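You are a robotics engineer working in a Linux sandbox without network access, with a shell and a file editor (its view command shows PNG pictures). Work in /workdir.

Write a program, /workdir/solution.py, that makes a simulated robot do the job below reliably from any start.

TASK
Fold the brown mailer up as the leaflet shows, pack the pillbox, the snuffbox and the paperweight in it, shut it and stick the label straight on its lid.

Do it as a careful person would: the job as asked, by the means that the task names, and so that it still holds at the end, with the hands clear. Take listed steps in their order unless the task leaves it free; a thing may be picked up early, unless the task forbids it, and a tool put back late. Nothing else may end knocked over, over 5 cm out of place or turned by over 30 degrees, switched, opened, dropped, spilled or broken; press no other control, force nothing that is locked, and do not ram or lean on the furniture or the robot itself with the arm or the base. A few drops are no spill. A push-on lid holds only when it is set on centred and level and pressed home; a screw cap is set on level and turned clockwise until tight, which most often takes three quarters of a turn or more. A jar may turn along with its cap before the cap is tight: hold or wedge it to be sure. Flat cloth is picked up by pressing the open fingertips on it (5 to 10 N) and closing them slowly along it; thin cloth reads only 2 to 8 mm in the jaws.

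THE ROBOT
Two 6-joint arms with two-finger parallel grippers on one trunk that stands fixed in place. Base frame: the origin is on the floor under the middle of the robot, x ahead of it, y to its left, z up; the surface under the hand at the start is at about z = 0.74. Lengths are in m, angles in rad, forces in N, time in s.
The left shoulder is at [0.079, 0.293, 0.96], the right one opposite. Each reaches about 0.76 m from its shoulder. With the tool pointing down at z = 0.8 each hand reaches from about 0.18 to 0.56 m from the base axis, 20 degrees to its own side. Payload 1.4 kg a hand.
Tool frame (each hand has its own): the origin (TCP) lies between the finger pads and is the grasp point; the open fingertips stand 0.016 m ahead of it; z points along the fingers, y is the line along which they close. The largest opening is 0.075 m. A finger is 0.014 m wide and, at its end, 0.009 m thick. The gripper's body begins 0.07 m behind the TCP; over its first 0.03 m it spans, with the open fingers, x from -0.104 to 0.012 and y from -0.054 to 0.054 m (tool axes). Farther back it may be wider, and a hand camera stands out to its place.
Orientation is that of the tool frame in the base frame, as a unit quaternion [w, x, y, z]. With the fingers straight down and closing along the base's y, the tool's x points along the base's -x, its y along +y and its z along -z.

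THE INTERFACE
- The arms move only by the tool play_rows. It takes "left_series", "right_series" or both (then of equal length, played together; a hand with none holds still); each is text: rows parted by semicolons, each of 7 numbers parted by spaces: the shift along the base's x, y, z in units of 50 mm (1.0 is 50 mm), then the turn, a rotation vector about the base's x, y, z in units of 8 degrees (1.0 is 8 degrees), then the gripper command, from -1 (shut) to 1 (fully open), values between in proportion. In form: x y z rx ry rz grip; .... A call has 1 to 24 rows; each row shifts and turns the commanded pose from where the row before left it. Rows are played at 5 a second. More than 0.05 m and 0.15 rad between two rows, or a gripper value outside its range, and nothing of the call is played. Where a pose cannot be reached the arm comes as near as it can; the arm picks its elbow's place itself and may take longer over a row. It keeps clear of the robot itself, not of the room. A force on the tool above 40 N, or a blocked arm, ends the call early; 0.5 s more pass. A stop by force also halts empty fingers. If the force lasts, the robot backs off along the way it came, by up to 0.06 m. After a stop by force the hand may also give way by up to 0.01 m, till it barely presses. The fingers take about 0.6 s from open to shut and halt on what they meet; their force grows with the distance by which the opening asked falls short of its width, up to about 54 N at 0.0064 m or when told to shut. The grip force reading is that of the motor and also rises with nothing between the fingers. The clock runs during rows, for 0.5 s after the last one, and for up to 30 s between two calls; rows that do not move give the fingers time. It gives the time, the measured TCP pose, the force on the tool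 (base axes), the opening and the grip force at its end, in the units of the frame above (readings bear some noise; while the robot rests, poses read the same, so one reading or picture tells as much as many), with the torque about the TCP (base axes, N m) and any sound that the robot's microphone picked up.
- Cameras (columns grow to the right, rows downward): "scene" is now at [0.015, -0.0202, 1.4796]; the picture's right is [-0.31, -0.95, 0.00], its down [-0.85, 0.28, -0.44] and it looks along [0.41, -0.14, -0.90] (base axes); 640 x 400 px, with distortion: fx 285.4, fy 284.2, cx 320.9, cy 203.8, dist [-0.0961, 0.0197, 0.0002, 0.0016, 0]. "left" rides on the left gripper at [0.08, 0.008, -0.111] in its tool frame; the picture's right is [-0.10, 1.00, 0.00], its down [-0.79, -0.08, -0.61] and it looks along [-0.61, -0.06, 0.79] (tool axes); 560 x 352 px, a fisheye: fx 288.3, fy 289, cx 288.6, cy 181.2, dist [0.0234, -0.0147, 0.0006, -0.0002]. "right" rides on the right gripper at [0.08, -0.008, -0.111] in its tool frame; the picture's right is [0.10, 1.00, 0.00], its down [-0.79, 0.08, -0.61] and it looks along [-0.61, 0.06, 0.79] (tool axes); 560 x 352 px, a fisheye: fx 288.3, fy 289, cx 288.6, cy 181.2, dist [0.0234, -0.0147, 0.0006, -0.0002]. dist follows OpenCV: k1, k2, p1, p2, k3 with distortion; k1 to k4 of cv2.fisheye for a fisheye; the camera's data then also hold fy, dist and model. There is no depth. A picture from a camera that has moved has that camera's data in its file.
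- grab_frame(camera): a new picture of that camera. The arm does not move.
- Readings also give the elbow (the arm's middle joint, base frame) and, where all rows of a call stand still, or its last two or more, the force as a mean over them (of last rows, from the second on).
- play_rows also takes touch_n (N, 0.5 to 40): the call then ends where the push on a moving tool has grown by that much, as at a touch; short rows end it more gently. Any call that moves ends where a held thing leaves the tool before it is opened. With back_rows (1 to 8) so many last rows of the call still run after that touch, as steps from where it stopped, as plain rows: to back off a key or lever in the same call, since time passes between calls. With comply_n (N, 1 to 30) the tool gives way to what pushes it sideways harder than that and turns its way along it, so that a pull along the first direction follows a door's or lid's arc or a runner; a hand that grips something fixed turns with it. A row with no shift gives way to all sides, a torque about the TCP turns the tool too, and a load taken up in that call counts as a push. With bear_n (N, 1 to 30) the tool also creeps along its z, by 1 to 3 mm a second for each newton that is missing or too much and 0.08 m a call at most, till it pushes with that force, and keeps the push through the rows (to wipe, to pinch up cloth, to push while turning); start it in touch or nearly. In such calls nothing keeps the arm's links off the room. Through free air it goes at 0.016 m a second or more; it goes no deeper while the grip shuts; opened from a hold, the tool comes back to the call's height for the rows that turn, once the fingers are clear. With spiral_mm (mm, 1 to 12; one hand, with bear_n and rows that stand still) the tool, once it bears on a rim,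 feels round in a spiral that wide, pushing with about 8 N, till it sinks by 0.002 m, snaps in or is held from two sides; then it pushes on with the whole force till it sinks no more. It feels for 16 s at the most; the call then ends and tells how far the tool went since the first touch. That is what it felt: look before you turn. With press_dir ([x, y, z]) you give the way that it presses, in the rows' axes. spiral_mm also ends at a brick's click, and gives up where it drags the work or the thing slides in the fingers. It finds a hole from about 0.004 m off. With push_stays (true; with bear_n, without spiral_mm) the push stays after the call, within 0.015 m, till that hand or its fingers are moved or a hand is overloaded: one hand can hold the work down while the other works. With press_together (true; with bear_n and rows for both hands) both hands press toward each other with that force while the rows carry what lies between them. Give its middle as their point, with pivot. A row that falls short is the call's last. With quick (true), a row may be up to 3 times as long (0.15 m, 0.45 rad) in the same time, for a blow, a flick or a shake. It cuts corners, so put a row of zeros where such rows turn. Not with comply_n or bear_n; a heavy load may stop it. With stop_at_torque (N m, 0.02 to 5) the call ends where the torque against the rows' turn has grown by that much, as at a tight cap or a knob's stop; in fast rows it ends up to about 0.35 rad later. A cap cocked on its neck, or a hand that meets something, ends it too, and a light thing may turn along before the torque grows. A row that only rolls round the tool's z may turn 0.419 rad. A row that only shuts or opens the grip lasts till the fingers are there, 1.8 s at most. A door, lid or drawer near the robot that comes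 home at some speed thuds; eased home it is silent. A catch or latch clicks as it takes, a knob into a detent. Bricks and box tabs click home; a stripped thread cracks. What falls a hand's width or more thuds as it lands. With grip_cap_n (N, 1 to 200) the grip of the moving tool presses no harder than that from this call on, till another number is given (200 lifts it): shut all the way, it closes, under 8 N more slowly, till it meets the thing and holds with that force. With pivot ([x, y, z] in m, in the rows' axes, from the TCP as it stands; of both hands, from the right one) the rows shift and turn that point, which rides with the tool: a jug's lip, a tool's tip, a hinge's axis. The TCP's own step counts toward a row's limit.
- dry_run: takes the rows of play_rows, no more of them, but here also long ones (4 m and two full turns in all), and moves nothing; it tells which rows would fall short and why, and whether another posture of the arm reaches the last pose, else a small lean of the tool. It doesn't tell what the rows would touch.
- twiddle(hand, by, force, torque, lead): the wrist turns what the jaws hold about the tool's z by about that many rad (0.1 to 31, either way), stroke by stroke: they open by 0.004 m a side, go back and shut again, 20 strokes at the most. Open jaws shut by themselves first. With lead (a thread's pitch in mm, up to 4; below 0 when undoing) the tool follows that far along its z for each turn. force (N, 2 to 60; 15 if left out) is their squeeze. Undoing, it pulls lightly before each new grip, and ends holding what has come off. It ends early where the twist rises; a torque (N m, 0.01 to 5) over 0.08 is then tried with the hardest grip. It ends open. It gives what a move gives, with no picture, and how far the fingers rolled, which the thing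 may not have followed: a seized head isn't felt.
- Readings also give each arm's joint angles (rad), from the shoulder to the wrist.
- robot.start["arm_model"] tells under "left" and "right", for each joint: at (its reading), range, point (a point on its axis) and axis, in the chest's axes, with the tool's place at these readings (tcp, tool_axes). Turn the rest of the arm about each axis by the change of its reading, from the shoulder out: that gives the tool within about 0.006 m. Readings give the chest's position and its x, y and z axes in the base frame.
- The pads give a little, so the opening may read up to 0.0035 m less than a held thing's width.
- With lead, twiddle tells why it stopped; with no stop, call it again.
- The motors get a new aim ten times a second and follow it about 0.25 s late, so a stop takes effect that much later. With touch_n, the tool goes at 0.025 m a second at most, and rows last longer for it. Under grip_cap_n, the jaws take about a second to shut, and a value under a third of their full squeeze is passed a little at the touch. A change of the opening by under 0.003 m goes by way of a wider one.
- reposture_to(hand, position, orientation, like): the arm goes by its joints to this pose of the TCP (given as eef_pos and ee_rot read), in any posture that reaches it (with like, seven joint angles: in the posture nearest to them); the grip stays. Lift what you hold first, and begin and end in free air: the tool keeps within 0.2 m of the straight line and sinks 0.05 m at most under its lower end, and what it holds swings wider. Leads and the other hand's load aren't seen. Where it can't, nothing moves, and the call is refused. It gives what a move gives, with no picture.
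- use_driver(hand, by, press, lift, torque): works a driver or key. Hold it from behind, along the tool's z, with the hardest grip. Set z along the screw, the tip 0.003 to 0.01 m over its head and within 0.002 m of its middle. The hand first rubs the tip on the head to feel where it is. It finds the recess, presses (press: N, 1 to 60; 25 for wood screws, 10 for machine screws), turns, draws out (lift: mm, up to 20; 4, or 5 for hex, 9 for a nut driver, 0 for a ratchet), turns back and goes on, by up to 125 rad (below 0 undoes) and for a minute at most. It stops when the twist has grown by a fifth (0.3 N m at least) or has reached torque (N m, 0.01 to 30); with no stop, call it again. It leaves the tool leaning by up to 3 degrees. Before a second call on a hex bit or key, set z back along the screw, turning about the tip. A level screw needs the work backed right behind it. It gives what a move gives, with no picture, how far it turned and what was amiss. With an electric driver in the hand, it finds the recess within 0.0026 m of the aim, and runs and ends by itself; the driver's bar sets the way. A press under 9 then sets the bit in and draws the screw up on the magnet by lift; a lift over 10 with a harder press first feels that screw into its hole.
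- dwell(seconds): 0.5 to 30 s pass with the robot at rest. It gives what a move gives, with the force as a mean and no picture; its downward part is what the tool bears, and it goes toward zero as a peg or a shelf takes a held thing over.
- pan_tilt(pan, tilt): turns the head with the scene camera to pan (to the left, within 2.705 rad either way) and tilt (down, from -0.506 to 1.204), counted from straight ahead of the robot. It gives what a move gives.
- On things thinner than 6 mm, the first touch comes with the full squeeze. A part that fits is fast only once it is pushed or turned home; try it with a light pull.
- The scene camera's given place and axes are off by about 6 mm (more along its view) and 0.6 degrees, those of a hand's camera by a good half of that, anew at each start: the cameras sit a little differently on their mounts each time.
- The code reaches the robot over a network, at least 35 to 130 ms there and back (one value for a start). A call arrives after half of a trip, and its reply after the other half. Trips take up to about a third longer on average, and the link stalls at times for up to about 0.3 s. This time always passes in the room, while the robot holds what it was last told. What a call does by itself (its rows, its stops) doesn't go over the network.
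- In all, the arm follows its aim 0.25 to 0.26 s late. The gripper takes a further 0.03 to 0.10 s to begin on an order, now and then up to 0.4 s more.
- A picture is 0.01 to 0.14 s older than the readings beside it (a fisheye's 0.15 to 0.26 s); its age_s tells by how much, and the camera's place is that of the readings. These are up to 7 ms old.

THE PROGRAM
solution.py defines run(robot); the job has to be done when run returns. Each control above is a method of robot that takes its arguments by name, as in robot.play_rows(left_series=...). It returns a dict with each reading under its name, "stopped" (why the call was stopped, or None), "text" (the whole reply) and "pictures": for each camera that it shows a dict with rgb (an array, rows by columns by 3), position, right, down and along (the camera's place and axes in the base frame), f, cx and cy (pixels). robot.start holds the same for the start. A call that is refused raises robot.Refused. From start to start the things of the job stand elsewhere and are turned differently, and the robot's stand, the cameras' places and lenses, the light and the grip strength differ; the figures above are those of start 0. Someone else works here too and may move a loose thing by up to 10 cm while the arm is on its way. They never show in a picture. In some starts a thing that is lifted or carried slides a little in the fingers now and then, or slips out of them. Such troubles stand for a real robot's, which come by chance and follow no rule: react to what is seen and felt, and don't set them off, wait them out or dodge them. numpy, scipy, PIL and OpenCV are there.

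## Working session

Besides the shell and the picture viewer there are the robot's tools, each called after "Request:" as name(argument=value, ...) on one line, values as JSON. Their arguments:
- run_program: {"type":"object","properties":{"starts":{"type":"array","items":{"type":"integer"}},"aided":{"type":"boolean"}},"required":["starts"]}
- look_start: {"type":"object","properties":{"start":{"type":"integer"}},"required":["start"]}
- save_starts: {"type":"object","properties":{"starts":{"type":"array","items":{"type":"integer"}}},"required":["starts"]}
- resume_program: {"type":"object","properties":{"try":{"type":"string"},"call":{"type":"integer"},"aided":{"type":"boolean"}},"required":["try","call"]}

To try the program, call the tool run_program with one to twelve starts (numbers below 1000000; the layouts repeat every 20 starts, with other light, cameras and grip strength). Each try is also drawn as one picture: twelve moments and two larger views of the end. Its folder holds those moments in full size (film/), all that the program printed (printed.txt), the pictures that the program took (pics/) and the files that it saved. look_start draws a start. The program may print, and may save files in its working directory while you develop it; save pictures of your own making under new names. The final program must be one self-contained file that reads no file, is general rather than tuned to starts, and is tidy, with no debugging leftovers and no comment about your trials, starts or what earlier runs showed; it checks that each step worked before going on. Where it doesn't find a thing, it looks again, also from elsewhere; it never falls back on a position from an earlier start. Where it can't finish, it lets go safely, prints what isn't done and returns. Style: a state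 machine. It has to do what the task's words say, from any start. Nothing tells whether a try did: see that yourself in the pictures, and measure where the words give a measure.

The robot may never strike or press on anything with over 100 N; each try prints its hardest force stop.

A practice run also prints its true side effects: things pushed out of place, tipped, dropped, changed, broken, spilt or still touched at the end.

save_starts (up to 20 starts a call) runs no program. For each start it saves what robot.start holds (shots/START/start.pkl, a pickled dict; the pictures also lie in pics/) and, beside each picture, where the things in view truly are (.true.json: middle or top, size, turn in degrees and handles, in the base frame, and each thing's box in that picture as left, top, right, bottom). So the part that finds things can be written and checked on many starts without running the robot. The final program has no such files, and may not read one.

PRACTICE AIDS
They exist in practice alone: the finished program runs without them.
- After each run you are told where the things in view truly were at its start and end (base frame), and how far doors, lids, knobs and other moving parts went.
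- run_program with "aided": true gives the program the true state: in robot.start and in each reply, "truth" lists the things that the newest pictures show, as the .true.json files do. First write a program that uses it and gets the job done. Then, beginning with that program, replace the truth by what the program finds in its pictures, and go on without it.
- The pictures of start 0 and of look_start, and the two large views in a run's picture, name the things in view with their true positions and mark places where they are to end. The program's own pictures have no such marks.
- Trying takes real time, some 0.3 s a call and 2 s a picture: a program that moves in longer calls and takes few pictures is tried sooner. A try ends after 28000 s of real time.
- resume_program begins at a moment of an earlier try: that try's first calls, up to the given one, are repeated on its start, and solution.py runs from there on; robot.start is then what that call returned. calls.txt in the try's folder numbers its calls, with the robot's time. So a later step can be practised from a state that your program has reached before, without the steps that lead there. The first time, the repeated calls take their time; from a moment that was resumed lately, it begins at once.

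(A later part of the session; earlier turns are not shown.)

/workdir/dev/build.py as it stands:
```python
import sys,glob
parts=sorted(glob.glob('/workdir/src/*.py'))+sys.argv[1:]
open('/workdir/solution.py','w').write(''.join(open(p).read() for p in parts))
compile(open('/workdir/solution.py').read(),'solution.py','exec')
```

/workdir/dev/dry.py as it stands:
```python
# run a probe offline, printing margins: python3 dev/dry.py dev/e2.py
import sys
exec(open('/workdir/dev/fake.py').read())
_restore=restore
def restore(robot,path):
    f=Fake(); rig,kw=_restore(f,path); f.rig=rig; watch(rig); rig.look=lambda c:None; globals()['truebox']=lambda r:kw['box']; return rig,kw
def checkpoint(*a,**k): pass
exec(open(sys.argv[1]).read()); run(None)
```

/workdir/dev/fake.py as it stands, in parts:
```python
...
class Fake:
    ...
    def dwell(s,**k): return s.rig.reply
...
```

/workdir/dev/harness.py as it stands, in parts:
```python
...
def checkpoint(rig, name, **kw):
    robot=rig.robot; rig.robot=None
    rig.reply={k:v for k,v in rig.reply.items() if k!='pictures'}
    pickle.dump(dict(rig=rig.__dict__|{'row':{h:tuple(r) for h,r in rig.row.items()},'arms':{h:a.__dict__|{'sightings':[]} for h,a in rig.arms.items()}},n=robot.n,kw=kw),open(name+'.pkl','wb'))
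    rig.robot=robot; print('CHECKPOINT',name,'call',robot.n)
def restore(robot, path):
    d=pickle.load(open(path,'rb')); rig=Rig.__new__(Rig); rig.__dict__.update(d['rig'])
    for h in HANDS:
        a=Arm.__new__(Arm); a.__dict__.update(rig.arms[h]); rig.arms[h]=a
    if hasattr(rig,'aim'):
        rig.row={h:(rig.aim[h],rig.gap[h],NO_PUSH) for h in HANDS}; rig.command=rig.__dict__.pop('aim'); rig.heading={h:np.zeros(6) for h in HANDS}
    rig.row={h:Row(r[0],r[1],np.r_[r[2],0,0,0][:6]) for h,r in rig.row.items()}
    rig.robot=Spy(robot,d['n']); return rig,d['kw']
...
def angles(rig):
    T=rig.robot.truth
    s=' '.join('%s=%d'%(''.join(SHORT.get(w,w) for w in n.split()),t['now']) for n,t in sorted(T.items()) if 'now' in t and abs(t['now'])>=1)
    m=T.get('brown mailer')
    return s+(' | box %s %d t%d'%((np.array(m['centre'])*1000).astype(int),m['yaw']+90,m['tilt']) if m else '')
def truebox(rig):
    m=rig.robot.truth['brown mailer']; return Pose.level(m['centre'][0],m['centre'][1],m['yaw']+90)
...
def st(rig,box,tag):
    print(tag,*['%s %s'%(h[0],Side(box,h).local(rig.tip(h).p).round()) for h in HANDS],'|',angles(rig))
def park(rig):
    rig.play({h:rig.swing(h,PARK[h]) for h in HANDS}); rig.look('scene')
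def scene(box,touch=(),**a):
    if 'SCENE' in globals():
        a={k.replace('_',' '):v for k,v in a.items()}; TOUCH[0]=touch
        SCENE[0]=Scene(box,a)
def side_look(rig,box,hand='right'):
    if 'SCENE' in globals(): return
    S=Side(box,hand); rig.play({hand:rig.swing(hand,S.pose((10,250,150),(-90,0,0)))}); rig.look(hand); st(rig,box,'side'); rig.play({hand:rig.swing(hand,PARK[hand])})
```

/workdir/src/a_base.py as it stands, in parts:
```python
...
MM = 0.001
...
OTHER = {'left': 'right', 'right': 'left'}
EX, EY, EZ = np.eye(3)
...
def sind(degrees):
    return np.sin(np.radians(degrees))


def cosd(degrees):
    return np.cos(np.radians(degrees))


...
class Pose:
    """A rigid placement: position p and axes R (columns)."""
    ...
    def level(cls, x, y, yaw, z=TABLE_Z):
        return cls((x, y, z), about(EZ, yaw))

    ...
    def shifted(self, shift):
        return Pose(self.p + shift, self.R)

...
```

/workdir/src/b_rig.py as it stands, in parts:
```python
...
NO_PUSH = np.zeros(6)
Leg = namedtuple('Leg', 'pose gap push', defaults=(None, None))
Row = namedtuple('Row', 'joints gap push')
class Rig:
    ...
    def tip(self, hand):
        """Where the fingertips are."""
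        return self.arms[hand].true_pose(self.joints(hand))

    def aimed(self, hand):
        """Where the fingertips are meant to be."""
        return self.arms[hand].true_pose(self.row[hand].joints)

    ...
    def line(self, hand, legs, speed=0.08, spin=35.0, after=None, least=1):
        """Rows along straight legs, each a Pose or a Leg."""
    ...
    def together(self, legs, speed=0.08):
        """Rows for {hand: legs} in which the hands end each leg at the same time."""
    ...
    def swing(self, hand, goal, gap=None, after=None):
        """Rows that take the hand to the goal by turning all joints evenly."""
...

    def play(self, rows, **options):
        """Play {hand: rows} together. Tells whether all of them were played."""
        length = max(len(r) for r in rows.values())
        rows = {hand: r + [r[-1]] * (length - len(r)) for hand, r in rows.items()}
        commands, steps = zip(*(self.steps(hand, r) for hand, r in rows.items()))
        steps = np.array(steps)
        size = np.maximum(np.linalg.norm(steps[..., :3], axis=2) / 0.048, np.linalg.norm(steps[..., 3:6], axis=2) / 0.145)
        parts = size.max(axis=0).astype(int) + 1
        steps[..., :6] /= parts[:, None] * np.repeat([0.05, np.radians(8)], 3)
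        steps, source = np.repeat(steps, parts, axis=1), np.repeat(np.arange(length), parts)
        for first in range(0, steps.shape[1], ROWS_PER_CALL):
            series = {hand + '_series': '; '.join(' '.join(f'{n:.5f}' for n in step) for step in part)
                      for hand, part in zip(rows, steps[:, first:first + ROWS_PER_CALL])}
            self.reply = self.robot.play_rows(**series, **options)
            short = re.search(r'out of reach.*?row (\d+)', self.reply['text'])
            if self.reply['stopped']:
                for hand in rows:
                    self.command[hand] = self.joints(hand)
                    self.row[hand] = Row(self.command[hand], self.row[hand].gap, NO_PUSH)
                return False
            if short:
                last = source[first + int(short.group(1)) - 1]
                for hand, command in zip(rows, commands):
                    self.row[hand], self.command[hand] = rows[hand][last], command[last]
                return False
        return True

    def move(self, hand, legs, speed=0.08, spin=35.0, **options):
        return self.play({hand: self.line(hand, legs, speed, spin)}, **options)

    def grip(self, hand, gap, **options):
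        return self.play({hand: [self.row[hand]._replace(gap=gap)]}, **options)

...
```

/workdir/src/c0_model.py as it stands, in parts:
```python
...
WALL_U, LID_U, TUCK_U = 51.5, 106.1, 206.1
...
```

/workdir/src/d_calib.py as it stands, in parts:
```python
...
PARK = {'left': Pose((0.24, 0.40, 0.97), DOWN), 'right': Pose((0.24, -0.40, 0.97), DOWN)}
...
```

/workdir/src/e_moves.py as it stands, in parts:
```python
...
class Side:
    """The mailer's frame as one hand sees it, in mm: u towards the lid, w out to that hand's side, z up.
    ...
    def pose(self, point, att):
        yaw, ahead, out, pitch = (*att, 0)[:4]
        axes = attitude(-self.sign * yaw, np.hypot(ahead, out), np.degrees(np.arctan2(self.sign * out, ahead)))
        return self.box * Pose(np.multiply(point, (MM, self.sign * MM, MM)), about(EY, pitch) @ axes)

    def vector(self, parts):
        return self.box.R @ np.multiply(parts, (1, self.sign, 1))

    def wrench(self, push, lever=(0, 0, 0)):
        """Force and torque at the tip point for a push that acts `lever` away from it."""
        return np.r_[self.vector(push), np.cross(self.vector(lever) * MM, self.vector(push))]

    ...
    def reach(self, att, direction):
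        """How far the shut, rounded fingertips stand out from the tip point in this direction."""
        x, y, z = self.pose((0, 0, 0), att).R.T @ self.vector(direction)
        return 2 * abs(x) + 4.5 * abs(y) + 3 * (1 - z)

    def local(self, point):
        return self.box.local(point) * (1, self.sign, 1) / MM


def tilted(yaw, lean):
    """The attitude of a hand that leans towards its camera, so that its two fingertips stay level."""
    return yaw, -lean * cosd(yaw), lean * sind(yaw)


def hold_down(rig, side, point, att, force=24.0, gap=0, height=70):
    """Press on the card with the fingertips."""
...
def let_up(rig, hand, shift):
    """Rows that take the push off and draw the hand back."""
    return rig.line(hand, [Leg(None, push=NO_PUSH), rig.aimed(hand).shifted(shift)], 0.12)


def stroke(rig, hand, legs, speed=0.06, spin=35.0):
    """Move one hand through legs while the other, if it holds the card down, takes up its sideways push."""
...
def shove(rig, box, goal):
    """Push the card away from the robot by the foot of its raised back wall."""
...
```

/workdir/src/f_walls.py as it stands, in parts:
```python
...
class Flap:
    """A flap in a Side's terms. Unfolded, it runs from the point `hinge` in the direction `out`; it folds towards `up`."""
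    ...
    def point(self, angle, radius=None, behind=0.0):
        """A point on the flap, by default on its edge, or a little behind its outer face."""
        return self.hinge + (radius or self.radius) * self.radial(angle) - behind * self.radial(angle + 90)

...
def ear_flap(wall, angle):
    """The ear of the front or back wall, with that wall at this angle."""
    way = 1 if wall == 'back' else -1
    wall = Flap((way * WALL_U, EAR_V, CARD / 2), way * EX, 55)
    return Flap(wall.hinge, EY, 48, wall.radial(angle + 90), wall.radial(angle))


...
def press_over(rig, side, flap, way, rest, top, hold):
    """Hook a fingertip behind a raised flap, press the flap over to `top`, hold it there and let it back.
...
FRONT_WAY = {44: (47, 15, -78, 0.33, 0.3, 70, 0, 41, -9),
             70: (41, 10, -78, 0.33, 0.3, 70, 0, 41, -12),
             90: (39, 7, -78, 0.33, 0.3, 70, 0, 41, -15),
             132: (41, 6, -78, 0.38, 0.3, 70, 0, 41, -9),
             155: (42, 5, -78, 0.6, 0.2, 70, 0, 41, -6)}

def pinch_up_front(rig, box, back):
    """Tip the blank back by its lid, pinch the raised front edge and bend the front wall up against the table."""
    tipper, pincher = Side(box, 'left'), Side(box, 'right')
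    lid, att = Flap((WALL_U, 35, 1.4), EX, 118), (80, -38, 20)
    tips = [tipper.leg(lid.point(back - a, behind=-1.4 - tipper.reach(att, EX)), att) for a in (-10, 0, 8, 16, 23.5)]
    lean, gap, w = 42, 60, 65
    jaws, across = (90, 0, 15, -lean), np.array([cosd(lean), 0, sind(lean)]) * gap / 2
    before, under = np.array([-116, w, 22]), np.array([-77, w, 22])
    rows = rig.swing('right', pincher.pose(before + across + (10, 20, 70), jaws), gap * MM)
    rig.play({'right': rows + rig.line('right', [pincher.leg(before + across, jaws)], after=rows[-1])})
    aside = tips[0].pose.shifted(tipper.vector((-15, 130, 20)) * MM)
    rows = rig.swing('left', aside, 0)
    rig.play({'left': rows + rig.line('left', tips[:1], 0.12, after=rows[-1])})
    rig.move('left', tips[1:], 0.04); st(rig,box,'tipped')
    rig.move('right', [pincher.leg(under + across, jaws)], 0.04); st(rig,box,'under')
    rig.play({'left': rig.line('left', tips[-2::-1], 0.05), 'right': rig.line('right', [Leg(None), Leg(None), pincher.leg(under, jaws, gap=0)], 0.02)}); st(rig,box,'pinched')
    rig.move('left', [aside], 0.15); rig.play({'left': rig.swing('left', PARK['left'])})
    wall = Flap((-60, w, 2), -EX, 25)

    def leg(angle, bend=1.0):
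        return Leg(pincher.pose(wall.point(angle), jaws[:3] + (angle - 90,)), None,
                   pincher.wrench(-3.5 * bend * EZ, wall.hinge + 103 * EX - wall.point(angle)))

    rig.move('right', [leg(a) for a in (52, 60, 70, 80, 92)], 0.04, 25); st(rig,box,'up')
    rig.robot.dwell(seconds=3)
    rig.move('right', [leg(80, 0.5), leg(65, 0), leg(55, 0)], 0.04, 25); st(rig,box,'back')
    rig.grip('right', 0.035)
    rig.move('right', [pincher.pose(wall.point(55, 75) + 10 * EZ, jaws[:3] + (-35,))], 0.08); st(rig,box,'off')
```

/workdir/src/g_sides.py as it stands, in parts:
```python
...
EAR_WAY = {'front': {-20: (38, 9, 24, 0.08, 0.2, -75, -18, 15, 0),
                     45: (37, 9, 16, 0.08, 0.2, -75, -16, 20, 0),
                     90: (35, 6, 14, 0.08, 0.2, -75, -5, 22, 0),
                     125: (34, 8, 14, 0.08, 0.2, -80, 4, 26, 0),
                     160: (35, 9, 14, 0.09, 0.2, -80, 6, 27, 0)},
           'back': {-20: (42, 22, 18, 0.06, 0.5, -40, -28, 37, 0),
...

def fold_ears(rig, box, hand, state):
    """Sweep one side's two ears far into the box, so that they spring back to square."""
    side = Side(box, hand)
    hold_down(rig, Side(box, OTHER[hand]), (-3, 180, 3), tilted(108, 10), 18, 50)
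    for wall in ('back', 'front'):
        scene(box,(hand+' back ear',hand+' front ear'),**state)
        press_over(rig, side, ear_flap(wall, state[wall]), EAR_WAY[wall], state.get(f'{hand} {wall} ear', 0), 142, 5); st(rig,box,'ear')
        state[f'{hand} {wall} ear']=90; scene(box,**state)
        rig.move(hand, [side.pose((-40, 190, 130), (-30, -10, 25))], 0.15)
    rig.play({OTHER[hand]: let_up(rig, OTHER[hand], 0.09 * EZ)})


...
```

```bash
cd /workdir
python3 - <<'E'
p='src/f_walls.py'; s=open(p).read()
a=s.index("def pinch_up_front"); 
s=s[:a]+'''def pinch_up_front(rig, box, back):
    """Tip the blank back by its lid, pinch the raised front wall and bend it up against the table."""
    tipper, pincher = Side(box, 'left'), Side(box, 'right')
    lid, att = Flap((WALL_U, 35, 1.4), EX, 118), (80, -38, 20)
    tips = [tipper.leg(lid.point(back - a, behind=-1.4 - tipper.reach(att, EX)), att) for a in (-10, 0, 8, 16, 23.5)]
    lean, gap, wall = 42, 50, Flap((-WALL_U, 65, 1.4), -EX, 16)
    jaws, across = (90, 0, 15, -lean), np.array([cosd(lean), 0, sind(lean)]) * gap / 2
    under = wall.point(90 - lean)
    before = under + (-52, 0, 8)
    rows = rig.swing('right', pincher.pose(before + across + (10, 20, 70), jaws), gap * MM)
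    rig.play({'right': rows + rig.line('right', [pincher.leg(before + across, jaws)], after=rows[-1])})
    aside = tips[0].pose.shifted(tipper.vector((-15, 130, 20)) * MM)
    rows = rig.swing('left', aside, 0)
    rig.play({'left': rows + rig.line('left', tips[:1], 0.12, after=rows[-1])})
    rig.move('left', tips[1:], 0.04); st(rig,box,'tipped')
    rig.move('right', [pincher.leg(under + across, jaws)], 0.04); st(rig,box,'under')
    rig.move('left', tips[-2:-1], 0.04); st(rig,box,'rested')
    rig.move('right', [pincher.leg(under + across / 2, jaws, gap=gap / 2)], 0.02); st(rig,box,'half')
    rig.move('right', [pincher.leg(under + across / 5, jaws, gap=gap / 5)], 0.02); st(rig,box,'fifth')
    rig.move('right', [pincher.leg(under, jaws, gap=0)], 0.02); st(rig,box,'pinched')
    rig.move('left', tips[-3::-1] + [aside], 0.12); rig.play({'left': rig.swing('left', PARK['left'])})

    def leg(angle, bend=1.0):
        return Leg(pincher.pose(wall.point(angle), jaws[:3] + (angle - 90,)), None,
                   pincher.wrench(-3.5 * bend * EZ, wall.hinge + 103 * EX - wall.point(angle)))

    rig.move('right', [leg(a) for a in (52, 60, 70, 80, 92)], 0.04, 25); st(rig,box,'up')
    rig.robot.dwell(seconds=3)
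    rig.move('right', [leg(80, 0.5), leg(65, 0), leg(55, 0)], 0.04, 25); st(rig,box,'back')
    rig.grip('right', 0.02)
    rig.move('right', [pincher.pose(wall.point(55, 75) + 10 * EZ, jaws[:3] + (-35,))], 0.08); st(rig,box,'off')
'''
open(p,'w').write(s)
E
cat > dev/e2.py <<'E'
def run(robot):
    rig,kw=restore(robot,'/workdir/runs/047_start16/p4.pkl'); box=kw['box']
    goal=Pose.level(0.41,0,0); scene(box,back=80)
    shove(rig,box,goal); scene(goal,back=80); park(rig); box=truebox(rig) if rig.robot.truth else goal; st(rig,box,'slid')
    checkpoint(rig,'p4b',box=box)
    pinch_up_front(rig,box,80)
    park(rig); st(rig,box,'end'); box=truebox(rig) if rig.robot.truth else goal
    checkpoint(rig,'p5',box=box)
E
python3 dev/dry.py dev/e2.py | grep -E 'real|other|card|block|table';python3 dev/build.py dev/harness.py dev/e2.py
```

```text
shove<run        r.card -8(finger/back@28/35)
pinch_up_<run    r.block 8(link@21/22)
move<pinch_up_   l.card -12(finger/tuck@10/11)
move<pinch_up_   r.block 15(link@0/7)
move<pinch_up_   l.card -10(finger/tuck@0/2)
move<pinch_up_   l.card -4(tip/lid@0/9)
```

Request:
resume_program(try="047_start16", call=89, aided=true)

```text
start 16: the program ran to its end; ended at 233 s after 21 calls; force stops 0; side effects: none; picture: runs/051_start16/film.png
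truly, at the start (base frame, m): brown mailer middle [0.369, -0.034, 0.741], turned -101.0 degrees; pillbox middle [0.295, 0.306, 0.751], turned -124.0 degrees; brown mailer inside top [0.373, -0.035, 0.743], turned -101.0 degrees; snuffbox middle [0.502, 0.289, 0.751], turned -43.0 degrees; paperweight middle [0.364, 0.264, 0.751], turned -109.0 degrees; label middle [0.346, -0.382, 0.815], turned -68.0 degrees; label feeder middle [0.388, -0.365, 0.777], turned -68.0 degrees; brown mailer left front ear middle [0.316, 0.096, 0.741], turned to -0.0 degrees (shut 90.0, open 0.0); brown mailer left inner wall middle [0.406, 0.149, 0.741], turned to -0.0 degrees (shut 90.0, open 0.0); brown mailer left wall top middle [0.4, 0.12, 0.741], turned to -0.0 degrees (shut 90.0, open 0.0); brown mailer left outer wall middle [0.394, 0.09, 0.741], turned to -0.0 degrees (shut 90.0, open 0.0); brown mailer front wall middle [0.292, -0.018, 0.741], turned to 0.0 degrees (shut 90.0, open 0.0); brown mailer left back ear middle [0.469, 0.066, 0.741], turned to 0.0 degrees (shut 90.0, open 0.0); brown mailer right inner wall middle [0.333, -0.217, 0.741], turned to 0.0 degrees (shut 90.0, open 0.0); brown mailer back wall middle [0.447, -0.049, 0.741], turned to -0.0 degrees (shut 90.0, open 0.0); brown mailer right wall top middle [0.339, -0.188, 0.741], turned to -0.0 degrees (shut 90.0, open 0.0)
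truly, at the end (base frame, m): brown mailer middle [0.394, -0.001, 0.741], turned -90.0 degrees; pillbox middle [0.295, 0.306, 0.751], turned -124.0 degrees; brown mailer inside top [0.398, -0.001, 0.743], turned -90.0 degrees; snuffbox middle [0.502, 0.289, 0.751], turned -43.0 degrees; paperweight middle [0.364, 0.264, 0.751], turned -109.0 degrees; label middle [0.346, -0.382, 0.815], turned -68.0 degrees; label feeder middle [0.388, -0.365, 0.777], turned -68.0 degrees; brown mailer right inner wall middle [0.394, -0.188, 0.743], turned to 0.1 degrees (shut 90.0, open 0.0); brown mailer left inner wall middle [0.394, 0.186, 0.742], turned to 0.1 degrees (shut 90.0, open 0.0); brown mailer right front ear middle [0.327, -0.118, 0.762], turned to 0.1 degrees (shut 90.0, open 0.0); brown mailer left front ear middle [0.327, 0.116, 0.762], turned to 0.0 degrees (shut 90.0, open 0.0); brown mailer right wall top middle [0.394, -0.158, 0.742], turned to -0.1 degrees (shut 90.0, open 0.0); brown mailer left wall top middle [0.394, 0.156, 0.742], turned to -0.1 degrees (shut 90.0, open 0.0); brown mailer left lid wing middle [0.468, 0.106, 0.845], turned to 0.0 degrees (shut 90.0, open 0.0); brown mailer right outer wall middle [0.394, -0.127, 0.742], turned to 0.7 degrees (shut 90.0, open 0.0); brown mailer left outer wall middle [0.394, 0.125, 0.742], turned to 0.1 degrees (shut 90.0, open 0.0)
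truly, parts that move: brown mailer left front ear turns from 90 (shut) to 0 (open) degrees: -0 at the start, -0 to -0 on the way, 0 at the end; brown mailer left inner wall turns from 90 (shut) to 0 (open) degrees: -0 at the start, -0 to 0.1 on the way, 0.1 at the end; brown mailer left wall top turns from 90 (shut) to 0 (open) degrees: -0 at the start, -0.1 to -0 on the way, -0.1 at the end; brown mailer left outer wall turns from 90 (shut) to 0 (open) degrees: -0 at the start, -0 to 0.1 on the way, 0.1 at the end; brown mailer front wall turns from 90 (shut) to 0 (open) degrees: 0 at the start, 0 to 94.4 on the way, 52.1 at the end; brown mailer left back ear turns from 90 (shut) to 0 (open) degrees: 0 at the start, -21.7 to 0 on the way, -16.9 at the end; brown mailer right inner wall turns from 90 (shut) to 0 (open) degrees: 0 at the start, 0 to 0.1 on the way, 0.1 at the end; brown mailer back wall turns from 90 (shut) to 0 (open) degrees: -0 at the start, -0 to 80 on the way, 77.4 at the end
slid l [-164.  401.  230.] r [-165.  398.  229.] | Rlidw=1 | box [403  -1 741] 0 t0
CHECKPOINT p4b call 93
tipped l [112.  36. 104.] r [-97.  65.  36.] | B=76 LBe=-16 lid=1 Rlidw=1 | box [410   0 760] -1 t18
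under l [112.  36. 104.] r [-44.  65.  29.] | B=76 LBe=-16 lid=1 | box [411   0 760] -1 t18
rested l [ 95.  36. 107.] r [-44.  65.  29.] | B=76 LBe=-16 lid=1 | box [411   0 759] -1 t16
half l [ 95.  36. 107.] r [-51.  63.  23.] | B=77 F=5 LBe=-15 lid=1 | box [415   0 755] 1 t14
   [call 100] stopped in row 2 (right hand): the held thing left the tool; the commanded pose is now the measured one ['stopped in row 2 (right hand): the held thing left the tool; the commanded pose is now the measured one']
fifth l [ 95.  36. 106.] r [-44.  62.  32.] | B=78 F=19 LBe=-13 lid=1 | box [419   1 755] 0 t15
pinched l [ 95.  37. 107.] r [-53.  60.  24.] | B=76 F=35 LBe=-16 | box [409   1 750] -1 t9
up l [-164.  402.  227.] r [-59.  67.  11.] | B=76 F=94 RBe=-16 Rlidw=1 | box [393  -2 741] 0 t0
back l [-164.  402.  227.] r [-65.  64.  11.] | B=77 F=56 RBe=-17 Rlidw=1 | box [394  -1 742] 0 t1
off l [-164.  402.  227.] r [-101.   67.   66.] | B=77 F=52 RBe=-17 Rlidw=1 | box [394  -1 741] 0 t0
end l [-164.  402.  227.] r [-169.  399.  224.] |  | box [394  -1 741] 0 t0
CHECKPOINT p5 call 110
```

```bash
cd /workdir; python3 - <<'E'
p='src/b_rig.py'; s=open(p).read()
s=s.replace('''    def play(self, rows, **options):
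        """Play {hand: rows} together. Tells whether all of them were played."""
''','''    def play(self, rows, carrying=False, **options):
        """Play {hand: rows} together. Tells whether all of them were played.

        The robot stops when something leaves a hand; unless that hand was carrying it, the rows go on.
        """
''')
s=s.replace('''                    self.row[hand] = Row(self.command[hand], self.row[hand].gap, NO_PUSH)
                return False
''','''                    self.row[hand] = Row(self.command[hand], self.row[hand].gap, NO_PUSH)
                left = re.search(r'row (\\d+).*left the tool', self.reply['stopped'])
                if left and not carrying:
                    last = source[first + int(left.group(1)) - 1]
                    return self.play({hand: r[min(last + 1, length - 1):] for hand, r in rows.items()}, length - last < 2, **options)
                return False
''')
open(p,'w').write(s)
p='src/f_walls.py'; s=open(p).read()
a=s.index("    rig.move('left', tips[-2:-1]"); b=s.index("    rig.move('right', [leg(a) for a in (52")
s=s[:a]+'''
    def leg(angle, bend=1.0):
        return Leg(pincher.pose(wall.point(angle), jaws[:3] + (angle - 90,)), None,
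                   pincher.wrench(-3.5 * bend * EZ, wall.hinge + 103 * EX - wall.point(angle)))

    rig.move('left', tips[-2:-1], 0.04)
    rig.move('right', [pincher.leg(under + across / 2, jaws, gap=gap / 2), leg(90 - lean)._replace(gap=0)], 0.02); st(rig,box,'pinched')
    rig.move('left', tips[-3::-1] + [aside], 0.12); rig.play({'left': rig.swing('left', PARK['left'])})
'''+s[b:]
open(p,'w').write(s)
E
cat > dev/e2.py <<'E'
def run(robot):
    rig,kw=restore(robot,'/workdir/runs/051_start16/p4b.pkl'); box=goal=kw['box']; scene(box,back=80)
    pinch_up_front(rig,box,80)
    park(rig); st(rig,box,'end'); box=truebox(rig) if rig.robot.truth else goal
    checkpoint(rig,'p5',box=box)
    L,R=Side(box,'left'),Side(box,'right')
    scene(box,('front',),back=76,front=50)
    hold_down(rig,L,(-8,182,3),tilted(92,36),22,60); st(rig,box,'hold')
    rig.play({'right':rig.swing('right',R.pose((-110,40,130),(70,0,41)),0)})
    press_over(rig,R,Flap((-WALL_U,0,1.4),-EX,55.2),FRONT_WAY,48,160,6); st(rig,box,'off')
    rig.play({'left':let_up(rig,'left',(0,0.03,0.08))})
    rig.move('right',[R.pose((-110,60,140),(70,0,41))],0.15)
    park(rig); side_look(rig,box); box=truebox(rig) if rig.robot.truth else goal
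    checkpoint(rig,'p6',box=box)
    state={'back':76,'front':86,'right back ear':-21,'left back ear':-21,'right front ear':-15,'left front ear':-15}; scene(box,**state)
    for hand in ('right','left'):
        fold_ears(rig,box,hand,state)
        park(rig); box=truebox(rig) if rig.robot.truth else goal
    side_look(rig,box,'left'); side_look(rig,box)
    checkpoint(rig,'p7',box=box)
E
python3 dev/dry.py dev/e2.py | grep -E 'real|other|card|block|table';python3 dev/build.py dev/harness.py dev/e2.py
```

```text
pinch_up_<run    r.block 1(link@21/22)
move<pinch_up_   l.card -12(finger/tuck@10/11)
move<pinch_up_   r.block 8(link@0/7)
move<pinch_up_   l.card -10(finger/tuck@0/2)
move<pinch_up_   r.block 22(motor@7/8)
move<pinch_up_   l.card -4(tip/lid@0/9)
move<pinch_up_   r.block 24(body@4/5)
stroke<press_ove r.card 2(finger/front@2/14)
stroke<press_ove r.card 5(cam/front@8/12)
press_ove<fold_ears r.card 6(body/right wing@17/18)
stroke<press_ove r.card 2(finger/right back ear@2/19)
stroke<press_ove r.card 5(body/right front ear@0/9)
stroke<press_ove r.card 1(finger/right front ear@4/18)
press_ove<fold_ears l.card 6(body/left wing@17/18)
stroke<press_ove l.card 2(finger/left back ear@2/19)
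stroke<press_ove l.card 5(body/left front ear@0/9)
stroke<press_ove l.card 1(finger/left front ear@4/18)
```

Request:
resume_program(try="051_start16", call=93, aided=true)

```text
start 16: the program ran to its end; ended at 383 s after 65 calls; force stops 0; side effects: none; picture: runs/052_start16/film.png
truly, at the start (base frame, m): brown mailer middle [0.369, -0.034, 0.741], turned -101.0 degrees; pillbox middle [0.295, 0.306, 0.751], turned -124.0 degrees; brown mailer inside top [0.373, -0.035, 0.743], turned -101.0 degrees; snuffbox middle [0.502, 0.289, 0.751], turned -43.0 degrees; paperweight middle [0.364, 0.264, 0.751], turned -109.0 degrees; label middle [0.346, -0.382, 0.815], turned -68.0 degrees; label feeder middle [0.388, -0.365, 0.777], turned -68.0 degrees; brown mailer left front ear middle [0.316, 0.096, 0.741], turned to -0.0 degrees (shut 90.0, open 0.0); brown mailer left inner wall middle [0.406, 0.149, 0.741], turned to -0.0 degrees (shut 90.0, open 0.0); brown mailer left wall top middle [0.4, 0.12, 0.741], turned to -0.0 degrees (shut 90.0, open 0.0); brown mailer left outer wall middle [0.394, 0.09, 0.741], turned to -0.0 degrees (shut 90.0, open 0.0); brown mailer front wall middle [0.292, -0.018, 0.741], turned to 0.0 degrees (shut 90.0, open 0.0); brown mailer left back ear middle [0.469, 0.066, 0.741], turned to 0.0 degrees (shut 90.0, open 0.0); brown mailer right inner wall middle [0.333, -0.217, 0.741], turned to 0.0 degrees (shut 90.0, open 0.0); brown mailer back wall middle [0.447, -0.049, 0.741], turned to -0.0 degrees (shut 90.0, open 0.0); brown mailer right wall top middle [0.339, -0.188, 0.741], turned to -0.0 degrees (shut 90.0, open 0.0)
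truly, at the end (base frame, m): brown mailer middle [0.433, -0.002, 0.742], turned -90.0 degrees; pillbox middle [0.295, 0.306, 0.751], turned -124.0 degrees; brown mailer inside top [0.437, -0.002, 0.743], turned -90.0 degrees; snuffbox middle [0.502, 0.289, 0.751], turned -43.0 degrees; paperweight middle [0.364, 0.264, 0.751], turned -109.0 degrees; label middle [0.346, -0.382, 0.815], turned -68.0 degrees; label feeder middle [0.388, -0.365, 0.777], turned -68.0 degrees; brown mailer right inner wall middle [0.433, -0.189, 0.742], turned to 0.4 degrees (shut 90.0, open 0.0); brown mailer left inner wall middle [0.433, 0.185, 0.742], turned to 0.4 degrees (shut 90.0, open 0.0); brown mailer right front ear middle [0.383, -0.119, 0.768], turned to 8.6 degrees (shut 90.0, open 0.0); brown mailer left front ear middle [0.382, 0.115, 0.768], turned to 8.0 degrees (shut 90.0, open 0.0); brown mailer right wall top middle [0.433, -0.159, 0.742], turned to -0.4 degrees (shut 90.0, open 0.0); brown mailer left wall top middle [0.433, 0.155, 0.742], turned to 1.2 degrees (shut 90.0, open 0.0); brown mailer right outer wall middle [0.433, -0.128, 0.742], turned to 0.0 degrees (shut 90.0, open 0.0); brown mailer left outer wall middle [0.433, 0.124, 0.742], turned to 0.0 degrees (shut 90.0, open 0.0); brown mailer right lid wing middle [0.501, -0.109, 0.846], turned to 0.9 degrees (shut 90.0, open 0.0)
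truly, parts that move: brown mailer left front ear turns from 90 (shut) to 0 (open) degrees: -0 at the start, -20.3 to 13.5 on the way, 8 at the end; brown mailer left inner wall turns from 90 (shut) to 0 (open) degrees: -0 at the start, -0 to 0.6 on the way, 0.4 at the end; brown mailer left wall top turns from 90 (shut) to 0 (open) degrees: -0 at the start, -0.6 to 1.2 on the way, 1.2 at the end; brown mailer left outer wall turns from 90 (shut) to 0 (open) degrees: -0 at the start, -1.2 to 1.6 on the way, 0 at the end; brown mailer front wall turns from 90 (shut) to 0 (open) degrees: 0 at the start, 0 to 145.6 on the way, 103.9 at the end; brown mailer left back ear turns from 90 (shut) to 0 (open) degrees: 0 at the start, -21.7 to 150.9 on the way, 88 at the end; brown mailer right inner wall turns from 90 (shut) to 0 (open) degrees: 0 at the start, 0 to 0.9 on the way, 0.4 at the end; brown mailer back wall turns from 90 (shut) to 0 (open) degrees: -0 at the start, -0 to 80.8 on the way, 80.4 at the end
tipped l [111.  36. 103.] r [-96.  63.  37.] | B=76 LBe=-16 lid=1 Rlidw=1 | box [411  -1 760] -1 t18
under l [111.  36. 104.] r [-44.  65.  28.] | B=76 LBe=-16 lid=1 | box [411   0 760] -1 t18
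pinched l [ 96.  35. 108.] r [-61.  65.  14.] | B=68 F=38 LBe=-15 Ro=1 | box [405  -1 745] 0 t3
up l [-163.  401.  231.] r [-55.  68.  14.] | B=72 F=92 RBe=-17 Rlidw=1 | box [398  -4 742] 0 t0
back l [-163.  402.  231.] r [-62.  67.  13.] | B=72 F=54 RBe=-17 Rlidw=1 | box [400  -3 742] 0 t1
off l [-163.  402.  231.] r [-98.  66.  70.] | B=72 F=51 RBe=-17 Rlidw=1 | box [400  -3 741] 0 t0
end l [-163.  402.  231.] r [-164.  398.  229.] | Rlidw=1 | box [400  -3 741] 0 t0
CHECKPOINT p5 call 108
hold l [-11. 183.   1.] r [-161.  397.  229.] | B=72 F=51 LBe=-16 | box [400  -3 742] 0 t0
  top [-27.9 -75.9  22.1] [-13.7 -78.   20.5] B=72 F=139 LBe=-16 LFe=-5 RFe=-5 | box [400  -3 741] 0 t0
off l [-12. 183.   1.] r [-88. -39.  81.] | B=72 F=85 LBe=-16 LFe=-6 RFe=-6 | box [400  -3 742] 0 t0
side l [-161.  403.  230.] r [  9. 250. 148.] | B=72 RBe=-17 RFe=-6 | box [400  -3 742] 0 t0
CHECKPOINT p6 call 122
  top [36.5 76.5 25.2] [28.1 72.2 22.7] B=79 LBe=-16 LFe=-6 Lo=1 RBe=151 | box [399  -3 744] 0 t2
ear l [ -5. 181.  -0.] r [-11. 143.  65.] | LBe=-16 LFe=-6 RBe=88 RFe=-6 | box [399  -3 741] 0 t0
  top [-51.5  86.4  11.5] [-24.6  72.9  17.3] F=107 LBe=-16 LFe=-6 RBe=88 RFe=14 Ro=-2 Rt=1 | box [408  -1 742] 2 t1
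ear l [ -4. 182.   0.] r [-31. 139.  72.] | LBe=-16 LFe=-6 RBe=88 RFe=9 Rt=1 | box [416  -1 742] 5 t0
  top [37.5 77.9 25.8] [28.1 72.2 22.7] B=80 LBe=150 LFe=-6 RFe=9 | box [416  -1 742] 5 t0
ear l [-12. 143.  65.] r [ -5. 180.   0.] | LBe=88 LFe=-6 RBe=88 RFe=9 | box [416  -1 742] 5 t0
  top [-50.3  87.2  11.4] [-24.6  72.9  17.3] F=103 LBe=88 LFe=13 Lo=-1 Lt=1 RBe=88 RFe=9 | box [426  -2 742] 2 t0
ear l [-30. 139.  71.] r [ -3. 182.   0.] | LBe=88 LFe=8 Lt=1 RBe=88 RFe=8 | box [433  -2 742] 0 t0
side l [ 10. 249. 149.] r [-195.  398.  228.] | B=80 LBe=88 LFe=8 Lt=1 | box [433  -2 742] 0 t0
side l [-194.  403.  228.] r [  9. 249. 148.] | B=80 RBe=88 RFe=8 | box [433  -2 742] 0 t0
CHECKPOINT p7 call 158
```

```bash
cd /workdir; cat >> dev/harness.py <<'E'
def stepwise(box,on=True):
    "make stroke() play leg by leg, printing"
    G=globals(); G.setdefault('_stroke',G['stroke'])
    def s(rig,hand,legs,*a,**k):
        for leg in legs:
            ok=_stroke(rig,hand,[leg],*a,**k); S=Side(box,hand)
            print('   aim',S.local(rig.aimed(hand).p).round(),'is',S.local(rig.tip(hand).p).round(),angles(rig))
        return ok
    G['stroke']=s if on else _stroke
E
cat > dev/e2.py <<'E'
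def run(robot):
    rig,kw=restore(robot,'/workdir/runs/052_start16/p6.pkl'); box=goal=kw['box']
    hand='right'; side=Side(box,hand)
    hold_down(rig, Side(box, OTHER[hand]), (-3, 180, 3), tilted(108, 10), 18, 50)
    stepwise(box)
    press_over(rig, side, ear_flap('front', 85), EAR_WAY['front'], -15, 100, 1)
E
python3 dev/build.py dev/harness.py dev/e2.py
```

```text
(no output)
```

Request:
resume_program(try="052_start16", call=122, aided=true)

```text
start 16: the program ran to its end; ended at 300 s after 24 calls; force stops 0; side effects: parcel box left inner is still touched; picture: runs/053_start16/film.png
truly, at the start (base frame, m): brown mailer middle [0.369, -0.034, 0.741], turned -101.0 degrees; pillbox middle [0.295, 0.306, 0.751], turned -124.0 degrees; brown mailer inside top [0.373, -0.035, 0.743], turned -101.0 degrees; snuffbox middle [0.502, 0.289, 0.751], turned -43.0 degrees; paperweight middle [0.364, 0.264, 0.751], turned -109.0 degrees; label middle [0.346, -0.382, 0.815], turned -68.0 degrees; label feeder middle [0.388, -0.365, 0.777], turned -68.0 degrees; brown mailer left front ear middle [0.316, 0.096, 0.741], turned to -0.0 degrees (shut 90.0, open 0.0); brown mailer left inner wall middle [0.406, 0.149, 0.741], turned to -0.0 degrees (shut 90.0, open 0.0); brown mailer left wall top middle [0.4, 0.12, 0.741], turned to -0.0 degrees (shut 90.0, open 0.0); brown mailer left outer wall middle [0.394, 0.09, 0.741], turned to -0.0 degrees (shut 90.0, open 0.0); brown mailer front wall middle [0.292, -0.018, 0.741], turned to 0.0 degrees (shut 90.0, open 0.0); brown mailer left back ear middle [0.469, 0.066, 0.741], turned to 0.0 degrees (shut 90.0, open 0.0); brown mailer right inner wall middle [0.333, -0.217, 0.741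], turned to 0.0 degrees (shut 90.0, open 0.0); brown mailer back wall middle [0.447, -0.049, 0.741], turned to -0.0 degrees (shut 90.0, open 0.0); brown mailer right wall top middle [0.339, -0.188, 0.741], turned to -0.0 degrees (shut 90.0, open 0.0)
truly, at the end (base frame, m): brown mailer middle [0.41, 0.0, 0.742], turned -86.0 degrees; pillbox middle [0.295, 0.306, 0.751], turned -124.0 degrees; brown mailer inside top [0.414, 0.0, 0.743], turned -86.0 degrees; snuffbox middle [0.502, 0.289, 0.751], turned -43.0 degrees; paperweight middle [0.364, 0.264, 0.751], turned -109.0 degrees; label middle [0.346, -0.382, 0.815], turned -68.0 degrees; brown mailer left inner wall middle [0.398, 0.186, 0.741], turned to 0.6 degrees (shut 90.0, open 0.0); brown mailer left wall top middle [0.4, 0.156, 0.741], turned to -0.5 degrees (shut 90.0, open 0.0); brown mailer left outer wall middle [0.402, 0.125, 0.741], turned to 0.1 degrees (shut 90.0, open 0.0); brown mailer right front ear middle [0.369, -0.12, 0.768], turned to 10.5 degrees (shut 90.0, open 0.0); brown mailer left front ear middle [0.346, 0.113, 0.767], turned to -8.0 degrees (shut 90.0, open 0.0); brown mailer left back ear middle [0.468, 0.12, 0.765], turned to -16.6 degrees (shut 90.0, open 0.0); brown mailer right wall top middle [0.42, -0.157, 0.742], turned to 1.2 degrees (shut 90.0, open 0.0); brown mailer right outer wall middle [0.418, -0.126, 0.742], turned to -0.4 degrees (shut 90.0, open 0.0); brown mailer right inner wall middle [0.422, -0.187, 0.742], turned to 1.0 degrees (shut 90.0, open 0.0); brown mailer left lid wing middle [0.485, 0.112, 0.843], turned to 0.0 degrees (shut 90.0, open 0.0)
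truly, parts that move: brown mailer left front ear turns from 90 (shut) to 0 (open) degrees: -0 at the start, -22.3 to -0 on the way, -8 at the end; brown mailer left inner wall turns from 90 (shut) to 0 (open) degrees: -0 at the start, -0 to 0.7 on the way, 0.6 at the end; brown mailer left wall top turns from 90 (shut) to 0 (open) degrees: -0 at the start, -0.6 to -0 on the way, -0.5 at the end; brown mailer left outer wall turns from 90 (shut) to 0 (open) degrees: -0 at the start, -0 to 0.8 on the way, 0.1 at the end; brown mailer front wall turns from 90 (shut) to 0 (open) degrees: 0 at the start, 0 to 146.4 on the way, 99 at the end; brown mailer left back ear turns from 90 (shut) to 0 (open) degrees: 0 at the start, -21.7 to 0 on the way, -16.6 at the end; brown mailer right inner wall turns from 90 (shut) to 0 (open) degrees: 0 at the start, 0 to 1 on the way, 1 at the end; brown mailer back wall turns from 90 (shut) to 0 (open) degrees: -0 at the start, -0 to 80 on the way, 73.1 at the end
   aim [-72. 129.  23.] is [-71. 127.  23.] F=85 LBe=-16 LFe=-8 RFe=-7 | box [398  -2 742] 0 t0
   aim [-66. 132.  22.] is [-64. 128.  23.] F=85 LBe=-16 LFe=-8 | box [398  -2 742] 0 t0
   aim [-60. 133.  22.] is [-58. 128.  24.] LBe=-16 LFe=-8 RBe=-17 RFe=10 | box [398  -2 742] 0 t0
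   aim [-53. 133.  21.] is [-52. 127.  24.] LBe=-16 LFe=-8 RBe=-17 RFe=17 | box [398  -2 742] 0 t0
   aim [-47. 133.  21.] is [-46. 126.  23.] LBe=-16 LFe=-8 RBe=-17 RFe=21 | box [398  -2 742] 0 t0
   aim [-40. 131.  20.] is [-45. 126.  22.] LBe=-16 LFe=-8 RBe=-17 RFe=22 | box [398  -2 742] 0 t0
   aim [-35. 128.  19.] is [-43. 124.  22.] LBe=-16 LFe=-8 RBe=-17 RFe=22 | box [399  -2 742] 1 t0
   aim [-29. 124.  19.] is [-43. 122.  20.] LBe=-16 LFe=-8 RBe=-17 RFe=22 | box [400  -2 742] 1 t0
   aim [-25. 119.  19.] is [-44. 120.  17.] LBe=-16 LFe=-8 RBe=-17 RFe=22 | box [400  -2 742] 1 t0
   aim [-21. 113.  19.] is [-45. 117.  14.] LBe=-16 LFe=-8 RBe=-17 RFe=22 | box [400  -2 741] 1 t0
   aim [-19. 107.  19.] is [-46. 112.  11.] LBe=-16 LFe=-8 RBe=-17 RFe=23 | box [402  -1 742] 1 t0
   aim [-18. 101.  18.] is [-47. 107.   9.] F=99 LBe=-16 LFe=-8 RFe=24 Ro=-1 Rt=1 | box [403  -1 742] 2 t0
   aim [-18.  95.  18.] is [-50. 102.   9.] F=101 LBe=-16 LFe=-8 RFe=24 Ro=-3 Rt=1 | box [403  -1 743] 2 t1
  top [-50.1 102.1   8.9] [-17.5  95.3  18.4] F=101 LBe=-16 LFe=-8 RFe=24 Ro=-3 Rt=1 | box [403  -1 743] 2 t1
   aim [-18. 101.  18.] is [-40. 105.   8.] F=100 LBe=-16 LFe=-8 RFe=16 Ri=1 Ro=-1 Rt=1 | box [409   0 743] 3 t1
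   aim [-18.  99.  18.] is [-40. 104.   9.] F=100 LBe=-16 LFe=-8 RFe=16 Ri=1 Ro=-1 Rt=1 | box [409   0 743] 3 t1
   aim [-18.  97.  18.] is [-39. 105.   8.] F=100 LBe=-16 LFe=-8 RFe=18 Ri=1 Ro=-1 Rt=1 | box [410   0 742] 3 t0
   aim [-18.  95.  18.] is [-39. 104.   8.] F=101 LBe=-16 LFe=-8 RFe=18 Ri=1 Ro=-1 Rt=1 | box [410   0 742] 3 t0
   aim [-18. 105.  18.] is [-38. 106.  11.] F=99 LBe=-16 LFe=-8 RFe=16 Ri=1 Ro=-1 Rt=1 | box [410   0 744] 4 t1
   aim [-21. 117.  19.] is [-34. 116.  13.] LBe=-16 LFe=-8 RBe=-17 RFe=15 Ri=1 Ro=-1 Rt=1 | box [410   0 742] 4 t0
   aim [-29. 139.  74.] is [-31. 138.  72.] LBe=-16 LFe=-8 RFe=10 Ri=1 Rt=1 | box [410   0 742] 4 t0
```

```bash
cd /workdir; python3 - <<'E'
p='src/g_sides.py'; s=open(p).read()
a=s.index("EAR_WAY"); b=s.index("def fold_ears")
s=s[:a]+'''EAR_WAY = {'front': {-20: (42, 9, 8, 0.07, 0.5, -75, -20, 15, 0),
                     20: (41, 9, 9, 0.07, 0.7, -75, -20, 17, 0),
                     45: (39, 9, 10, 0.07, 0.6, -75, -18, 20, 0),
                     90: (37, 6, 12, 0.08, 0.3, -75, -5, 22, 0),
                     125: (35, 8, 14, 0.08, 0.2, -80, 4, 26, 0),
                     160: (35, 9, 14, 0.09, 0.2, -80, 6, 27, 0)},
           'back': {-20: (42, 22, 13, 0.06, 0.5, -40, -28, 37, 0),
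                    0: (40, 18, 13, 0.06, 0.5, -40, -28, 35, 0),
                    45: (37, 8, 13, 0.06, 0.4, -42, -35, 34, 0),
                    90: (35, 7, 14, 0.07, 0.2, -55, -38, 25, 0),
                    125: (35, 8, 15, 0.08, 0.2, -68, -36, 10, 0),
                    150: (35, 8, 15, 0.08, 0.2, -70, -36, 5, 0)}}


'''+s[b:]
open(p,'w').write(s)
E
cat > dev/e2.py <<'E'
def run(robot):
    rig,kw=restore(robot,'/workdir/runs/052_start16/p6.pkl'); box=goal=kw['box']
    state={'back':76,'front':86,'right back ear':-21,'left back ear':-21,'right front ear':-15,'left front ear':-15}; scene(box,**state)
    for hand in ('right','left'):
        fold_ears(rig,box,hand,state)
        park(rig); box=truebox(rig) if rig.robot.truth else goal
    side_look(rig,box,'left'); side_look(rig,box)
    checkpoint(rig,'p7',box=box)
E
python3 dev/dry.py dev/e2.py | grep -E 'real|other|card|block|table';python3 dev/build.py dev/harness.py dev/e2.py
```

```text
press_ove<fold_ears r.table 21(body@17/18) r.card 6(body/right wing@17/18)
stroke<press_ove r.table 21(body@0/19) r.card 2(finger/right back ear@0/19)
stroke<press_ove r.card 5(body/right front ear@0/9)
stroke<press_ove r.card 0(finger/right front ear@4/18)
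press_ove<fold_ears l.table 21(body@17/18) l.card 6(body/left wing@17/18)
stroke<press_ove l.table 21(body@0/19) l.card 2(finger/left back ear@0/19)
stroke<press_ove l.card 5(body/left front ear@0/9)
stroke<press_ove l.card 0(finger/left front ear@4/18)
```

Request:
resume_program(try="052_start16", call=122, aided=true)

```text
start 16: the program ran to its end; ended at 382 s after 36 calls; force stops 0; side effects: none; picture: runs/054_start16/film.png
truly, at the start (base frame, m): brown mailer middle [0.369, -0.034, 0.741], turned -101.0 degrees; pillbox middle [0.295, 0.306, 0.751], turned -124.0 degrees; brown mailer inside top [0.373, -0.035, 0.743], turned -101.0 degrees; snuffbox middle [0.502, 0.289, 0.751], turned -43.0 degrees; paperweight middle [0.364, 0.264, 0.751], turned -109.0 degrees; label middle [0.346, -0.382, 0.815], turned -68.0 degrees; label feeder middle [0.388, -0.365, 0.777], turned -68.0 degrees; brown mailer left front ear middle [0.316, 0.096, 0.741], turned to -0.0 degrees (shut 90.0, open 0.0); brown mailer left inner wall middle [0.406, 0.149, 0.741], turned to -0.0 degrees (shut 90.0, open 0.0); brown mailer left wall top middle [0.4, 0.12, 0.741], turned to -0.0 degrees (shut 90.0, open 0.0); brown mailer left outer wall middle [0.394, 0.09, 0.741], turned to -0.0 degrees (shut 90.0, open 0.0); brown mailer front wall middle [0.292, -0.018, 0.741], turned to 0.0 degrees (shut 90.0, open 0.0); brown mailer left back ear middle [0.469, 0.066, 0.741], turned to 0.0 degrees (shut 90.0, open 0.0); brown mailer right inner wall middle [0.333, -0.217, 0.741], turned to 0.0 degrees (shut 90.0, open 0.0); brown mailer back wall middle [0.447, -0.049, 0.741], turned to -0.0 degrees (shut 90.0, open 0.0); brown mailer right wall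 top middle [0.339, -0.188, 0.741], turned to -0.0 degrees (shut 90.0, open 0.0)
truly, at the end (base frame, m): brown mailer middle [0.397, -0.002, 0.742], turned -90.0 degrees; pillbox middle [0.295, 0.306, 0.751], turned -124.0 degrees; brown mailer inside top [0.401, -0.002, 0.743], turned -90.0 degrees; snuffbox middle [0.502, 0.289, 0.751], turned -43.0 degrees; paperweight middle [0.364, 0.264, 0.751], turned -109.0 degrees; label middle [0.345, -0.383, 0.815], turned -68.0 degrees; label feeder middle [0.388, -0.365, 0.777], turned -68.0 degrees; brown mailer right inner wall middle [0.398, -0.189, 0.742], turned to 0.5 degrees (shut 90.0, open 0.0); brown mailer left inner wall middle [0.397, 0.185, 0.742], turned to 0.5 degrees (shut 90.0, open 0.0); brown mailer right wall top middle [0.398, -0.159, 0.742], turned to -0.5 degrees (shut 90.0, open 0.0); brown mailer left wall top middle [0.397, 0.155, 0.742], turned to -0.5 degrees (shut 90.0, open 0.0); brown mailer right front ear middle [0.364, -0.096, 0.771], turned to 92.0 degrees (shut 90.0, open 0.0); brown mailer right lid wing middle [0.467, -0.109, 0.846], turned to 0.9 degrees (shut 90.0, open 0.0); brown mailer left front ear middle [0.363, 0.091, 0.771], turned to 94.5 degrees (shut 90.0, open 0.0); brown mailer right outer wall middle [0.398, -0.128, 0.742], turned to -0.0 degrees (shut 90.0, open 0.0); brown mailer left lid wing middle [0.467, 0.105, 0.845], turned to 0.0 degrees (shut 90.0, open 0.0)
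truly, parts that move: brown mailer left front ear turns from 90 (shut) to 0 (open) degrees: -0 at the start, -8.1 to 161.7 on the way, 94.5 at the end; brown mailer left inner wall turns from 90 (shut) to 0 (open) degrees: -0 at the start, -0 to 0.6 on the way, 0.5 at the end; brown mailer left wall top turns from 90 (shut) to 0 (open) degrees: -0 at the start, -0.6 to -0 on the way, -0.5 at the end; brown mailer left outer wall turns from 90 (shut) to 0 (open) degrees: -0 at the start, -0 to 2 on the way, 0.3 at the end; brown mailer front wall turns from 90 (shut) to 0 (open) degrees: 0 at the start, 0 to 85.5 on the way, 80.2 at the end; brown mailer left back ear turns from 90 (shut) to 0 (open) degrees: 0 at the start, -16.7 to 150.9 on the way, 88 at the end; brown mailer right inner wall turns from 90 (shut) to 0 (open) degrees: 0 at the start, 0 to 0.5 on the way, 0.5 at the end; brown mailer back wall turns from 90 (shut) to 0 (open) degrees: -0 at the start, -0 to 79.9 on the way, 79.9 at the end
  top [34.4 75.1 24.8] [28.1 72.2 22.7] B=75 LBe=-16 LFe=-8 Lo=2 RBe=148 RFe=-8 | box [397  -2 746] 0 t2
ear l [ -5. 180.   0.] r [-13. 143.  62.] | LBe=-16 LFe=-8 RBe=86 RFe=-8 | box [397  -2 742] 0 t0
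  top [-39.2  78.   10.5] [-24.3  72.5  17.3] F=82 LBe=-16 LFe=-8 RBe=86 RFe=156 | box [398  -2 742] 0 t0
ear l [ -5. 180.   0.] r [-30. 138.  69.] | LBe=-16 LFe=-8 RBe=86 RFe=92 | box [397  -2 742] 0 t0
  top [37.6 78.5 26.5] [28.1 72.2 22.7] B=79 LBe=150 LFe=-8 RFe=92 Ro=2 | box [397  -2 745] 0 t2
ear l [-12. 143.  63.] r [ -5. 179.   0.] | LBe=88 LFe=-8 RBe=86 RFe=92 | box [397  -2 742] 0 t0
  top [-38.4  78.9  11.2] [-24.3  72.5  17.3] F=80 LBe=88 LFe=161 RBe=86 RFe=92 | box [397  -2 742] 0 t0
ear l [-28. 140.  69.] r [ -5. 180.   0.] | LBe=88 LFe=94 RBe=86 RFe=92 | box [397  -2 742] 0 t0
side l [ 12. 249. 151.] r [-159.  398.  228.] | B=79 LBe=88 LFe=94 | box [397  -2 742] 0 t0
side l [-158.  403.  229.] r [  9. 248. 147.] | B=79 RBe=86 RFe=92 | box [397  -2 742] 0 t0
CHECKPOINT p7 call 158
```

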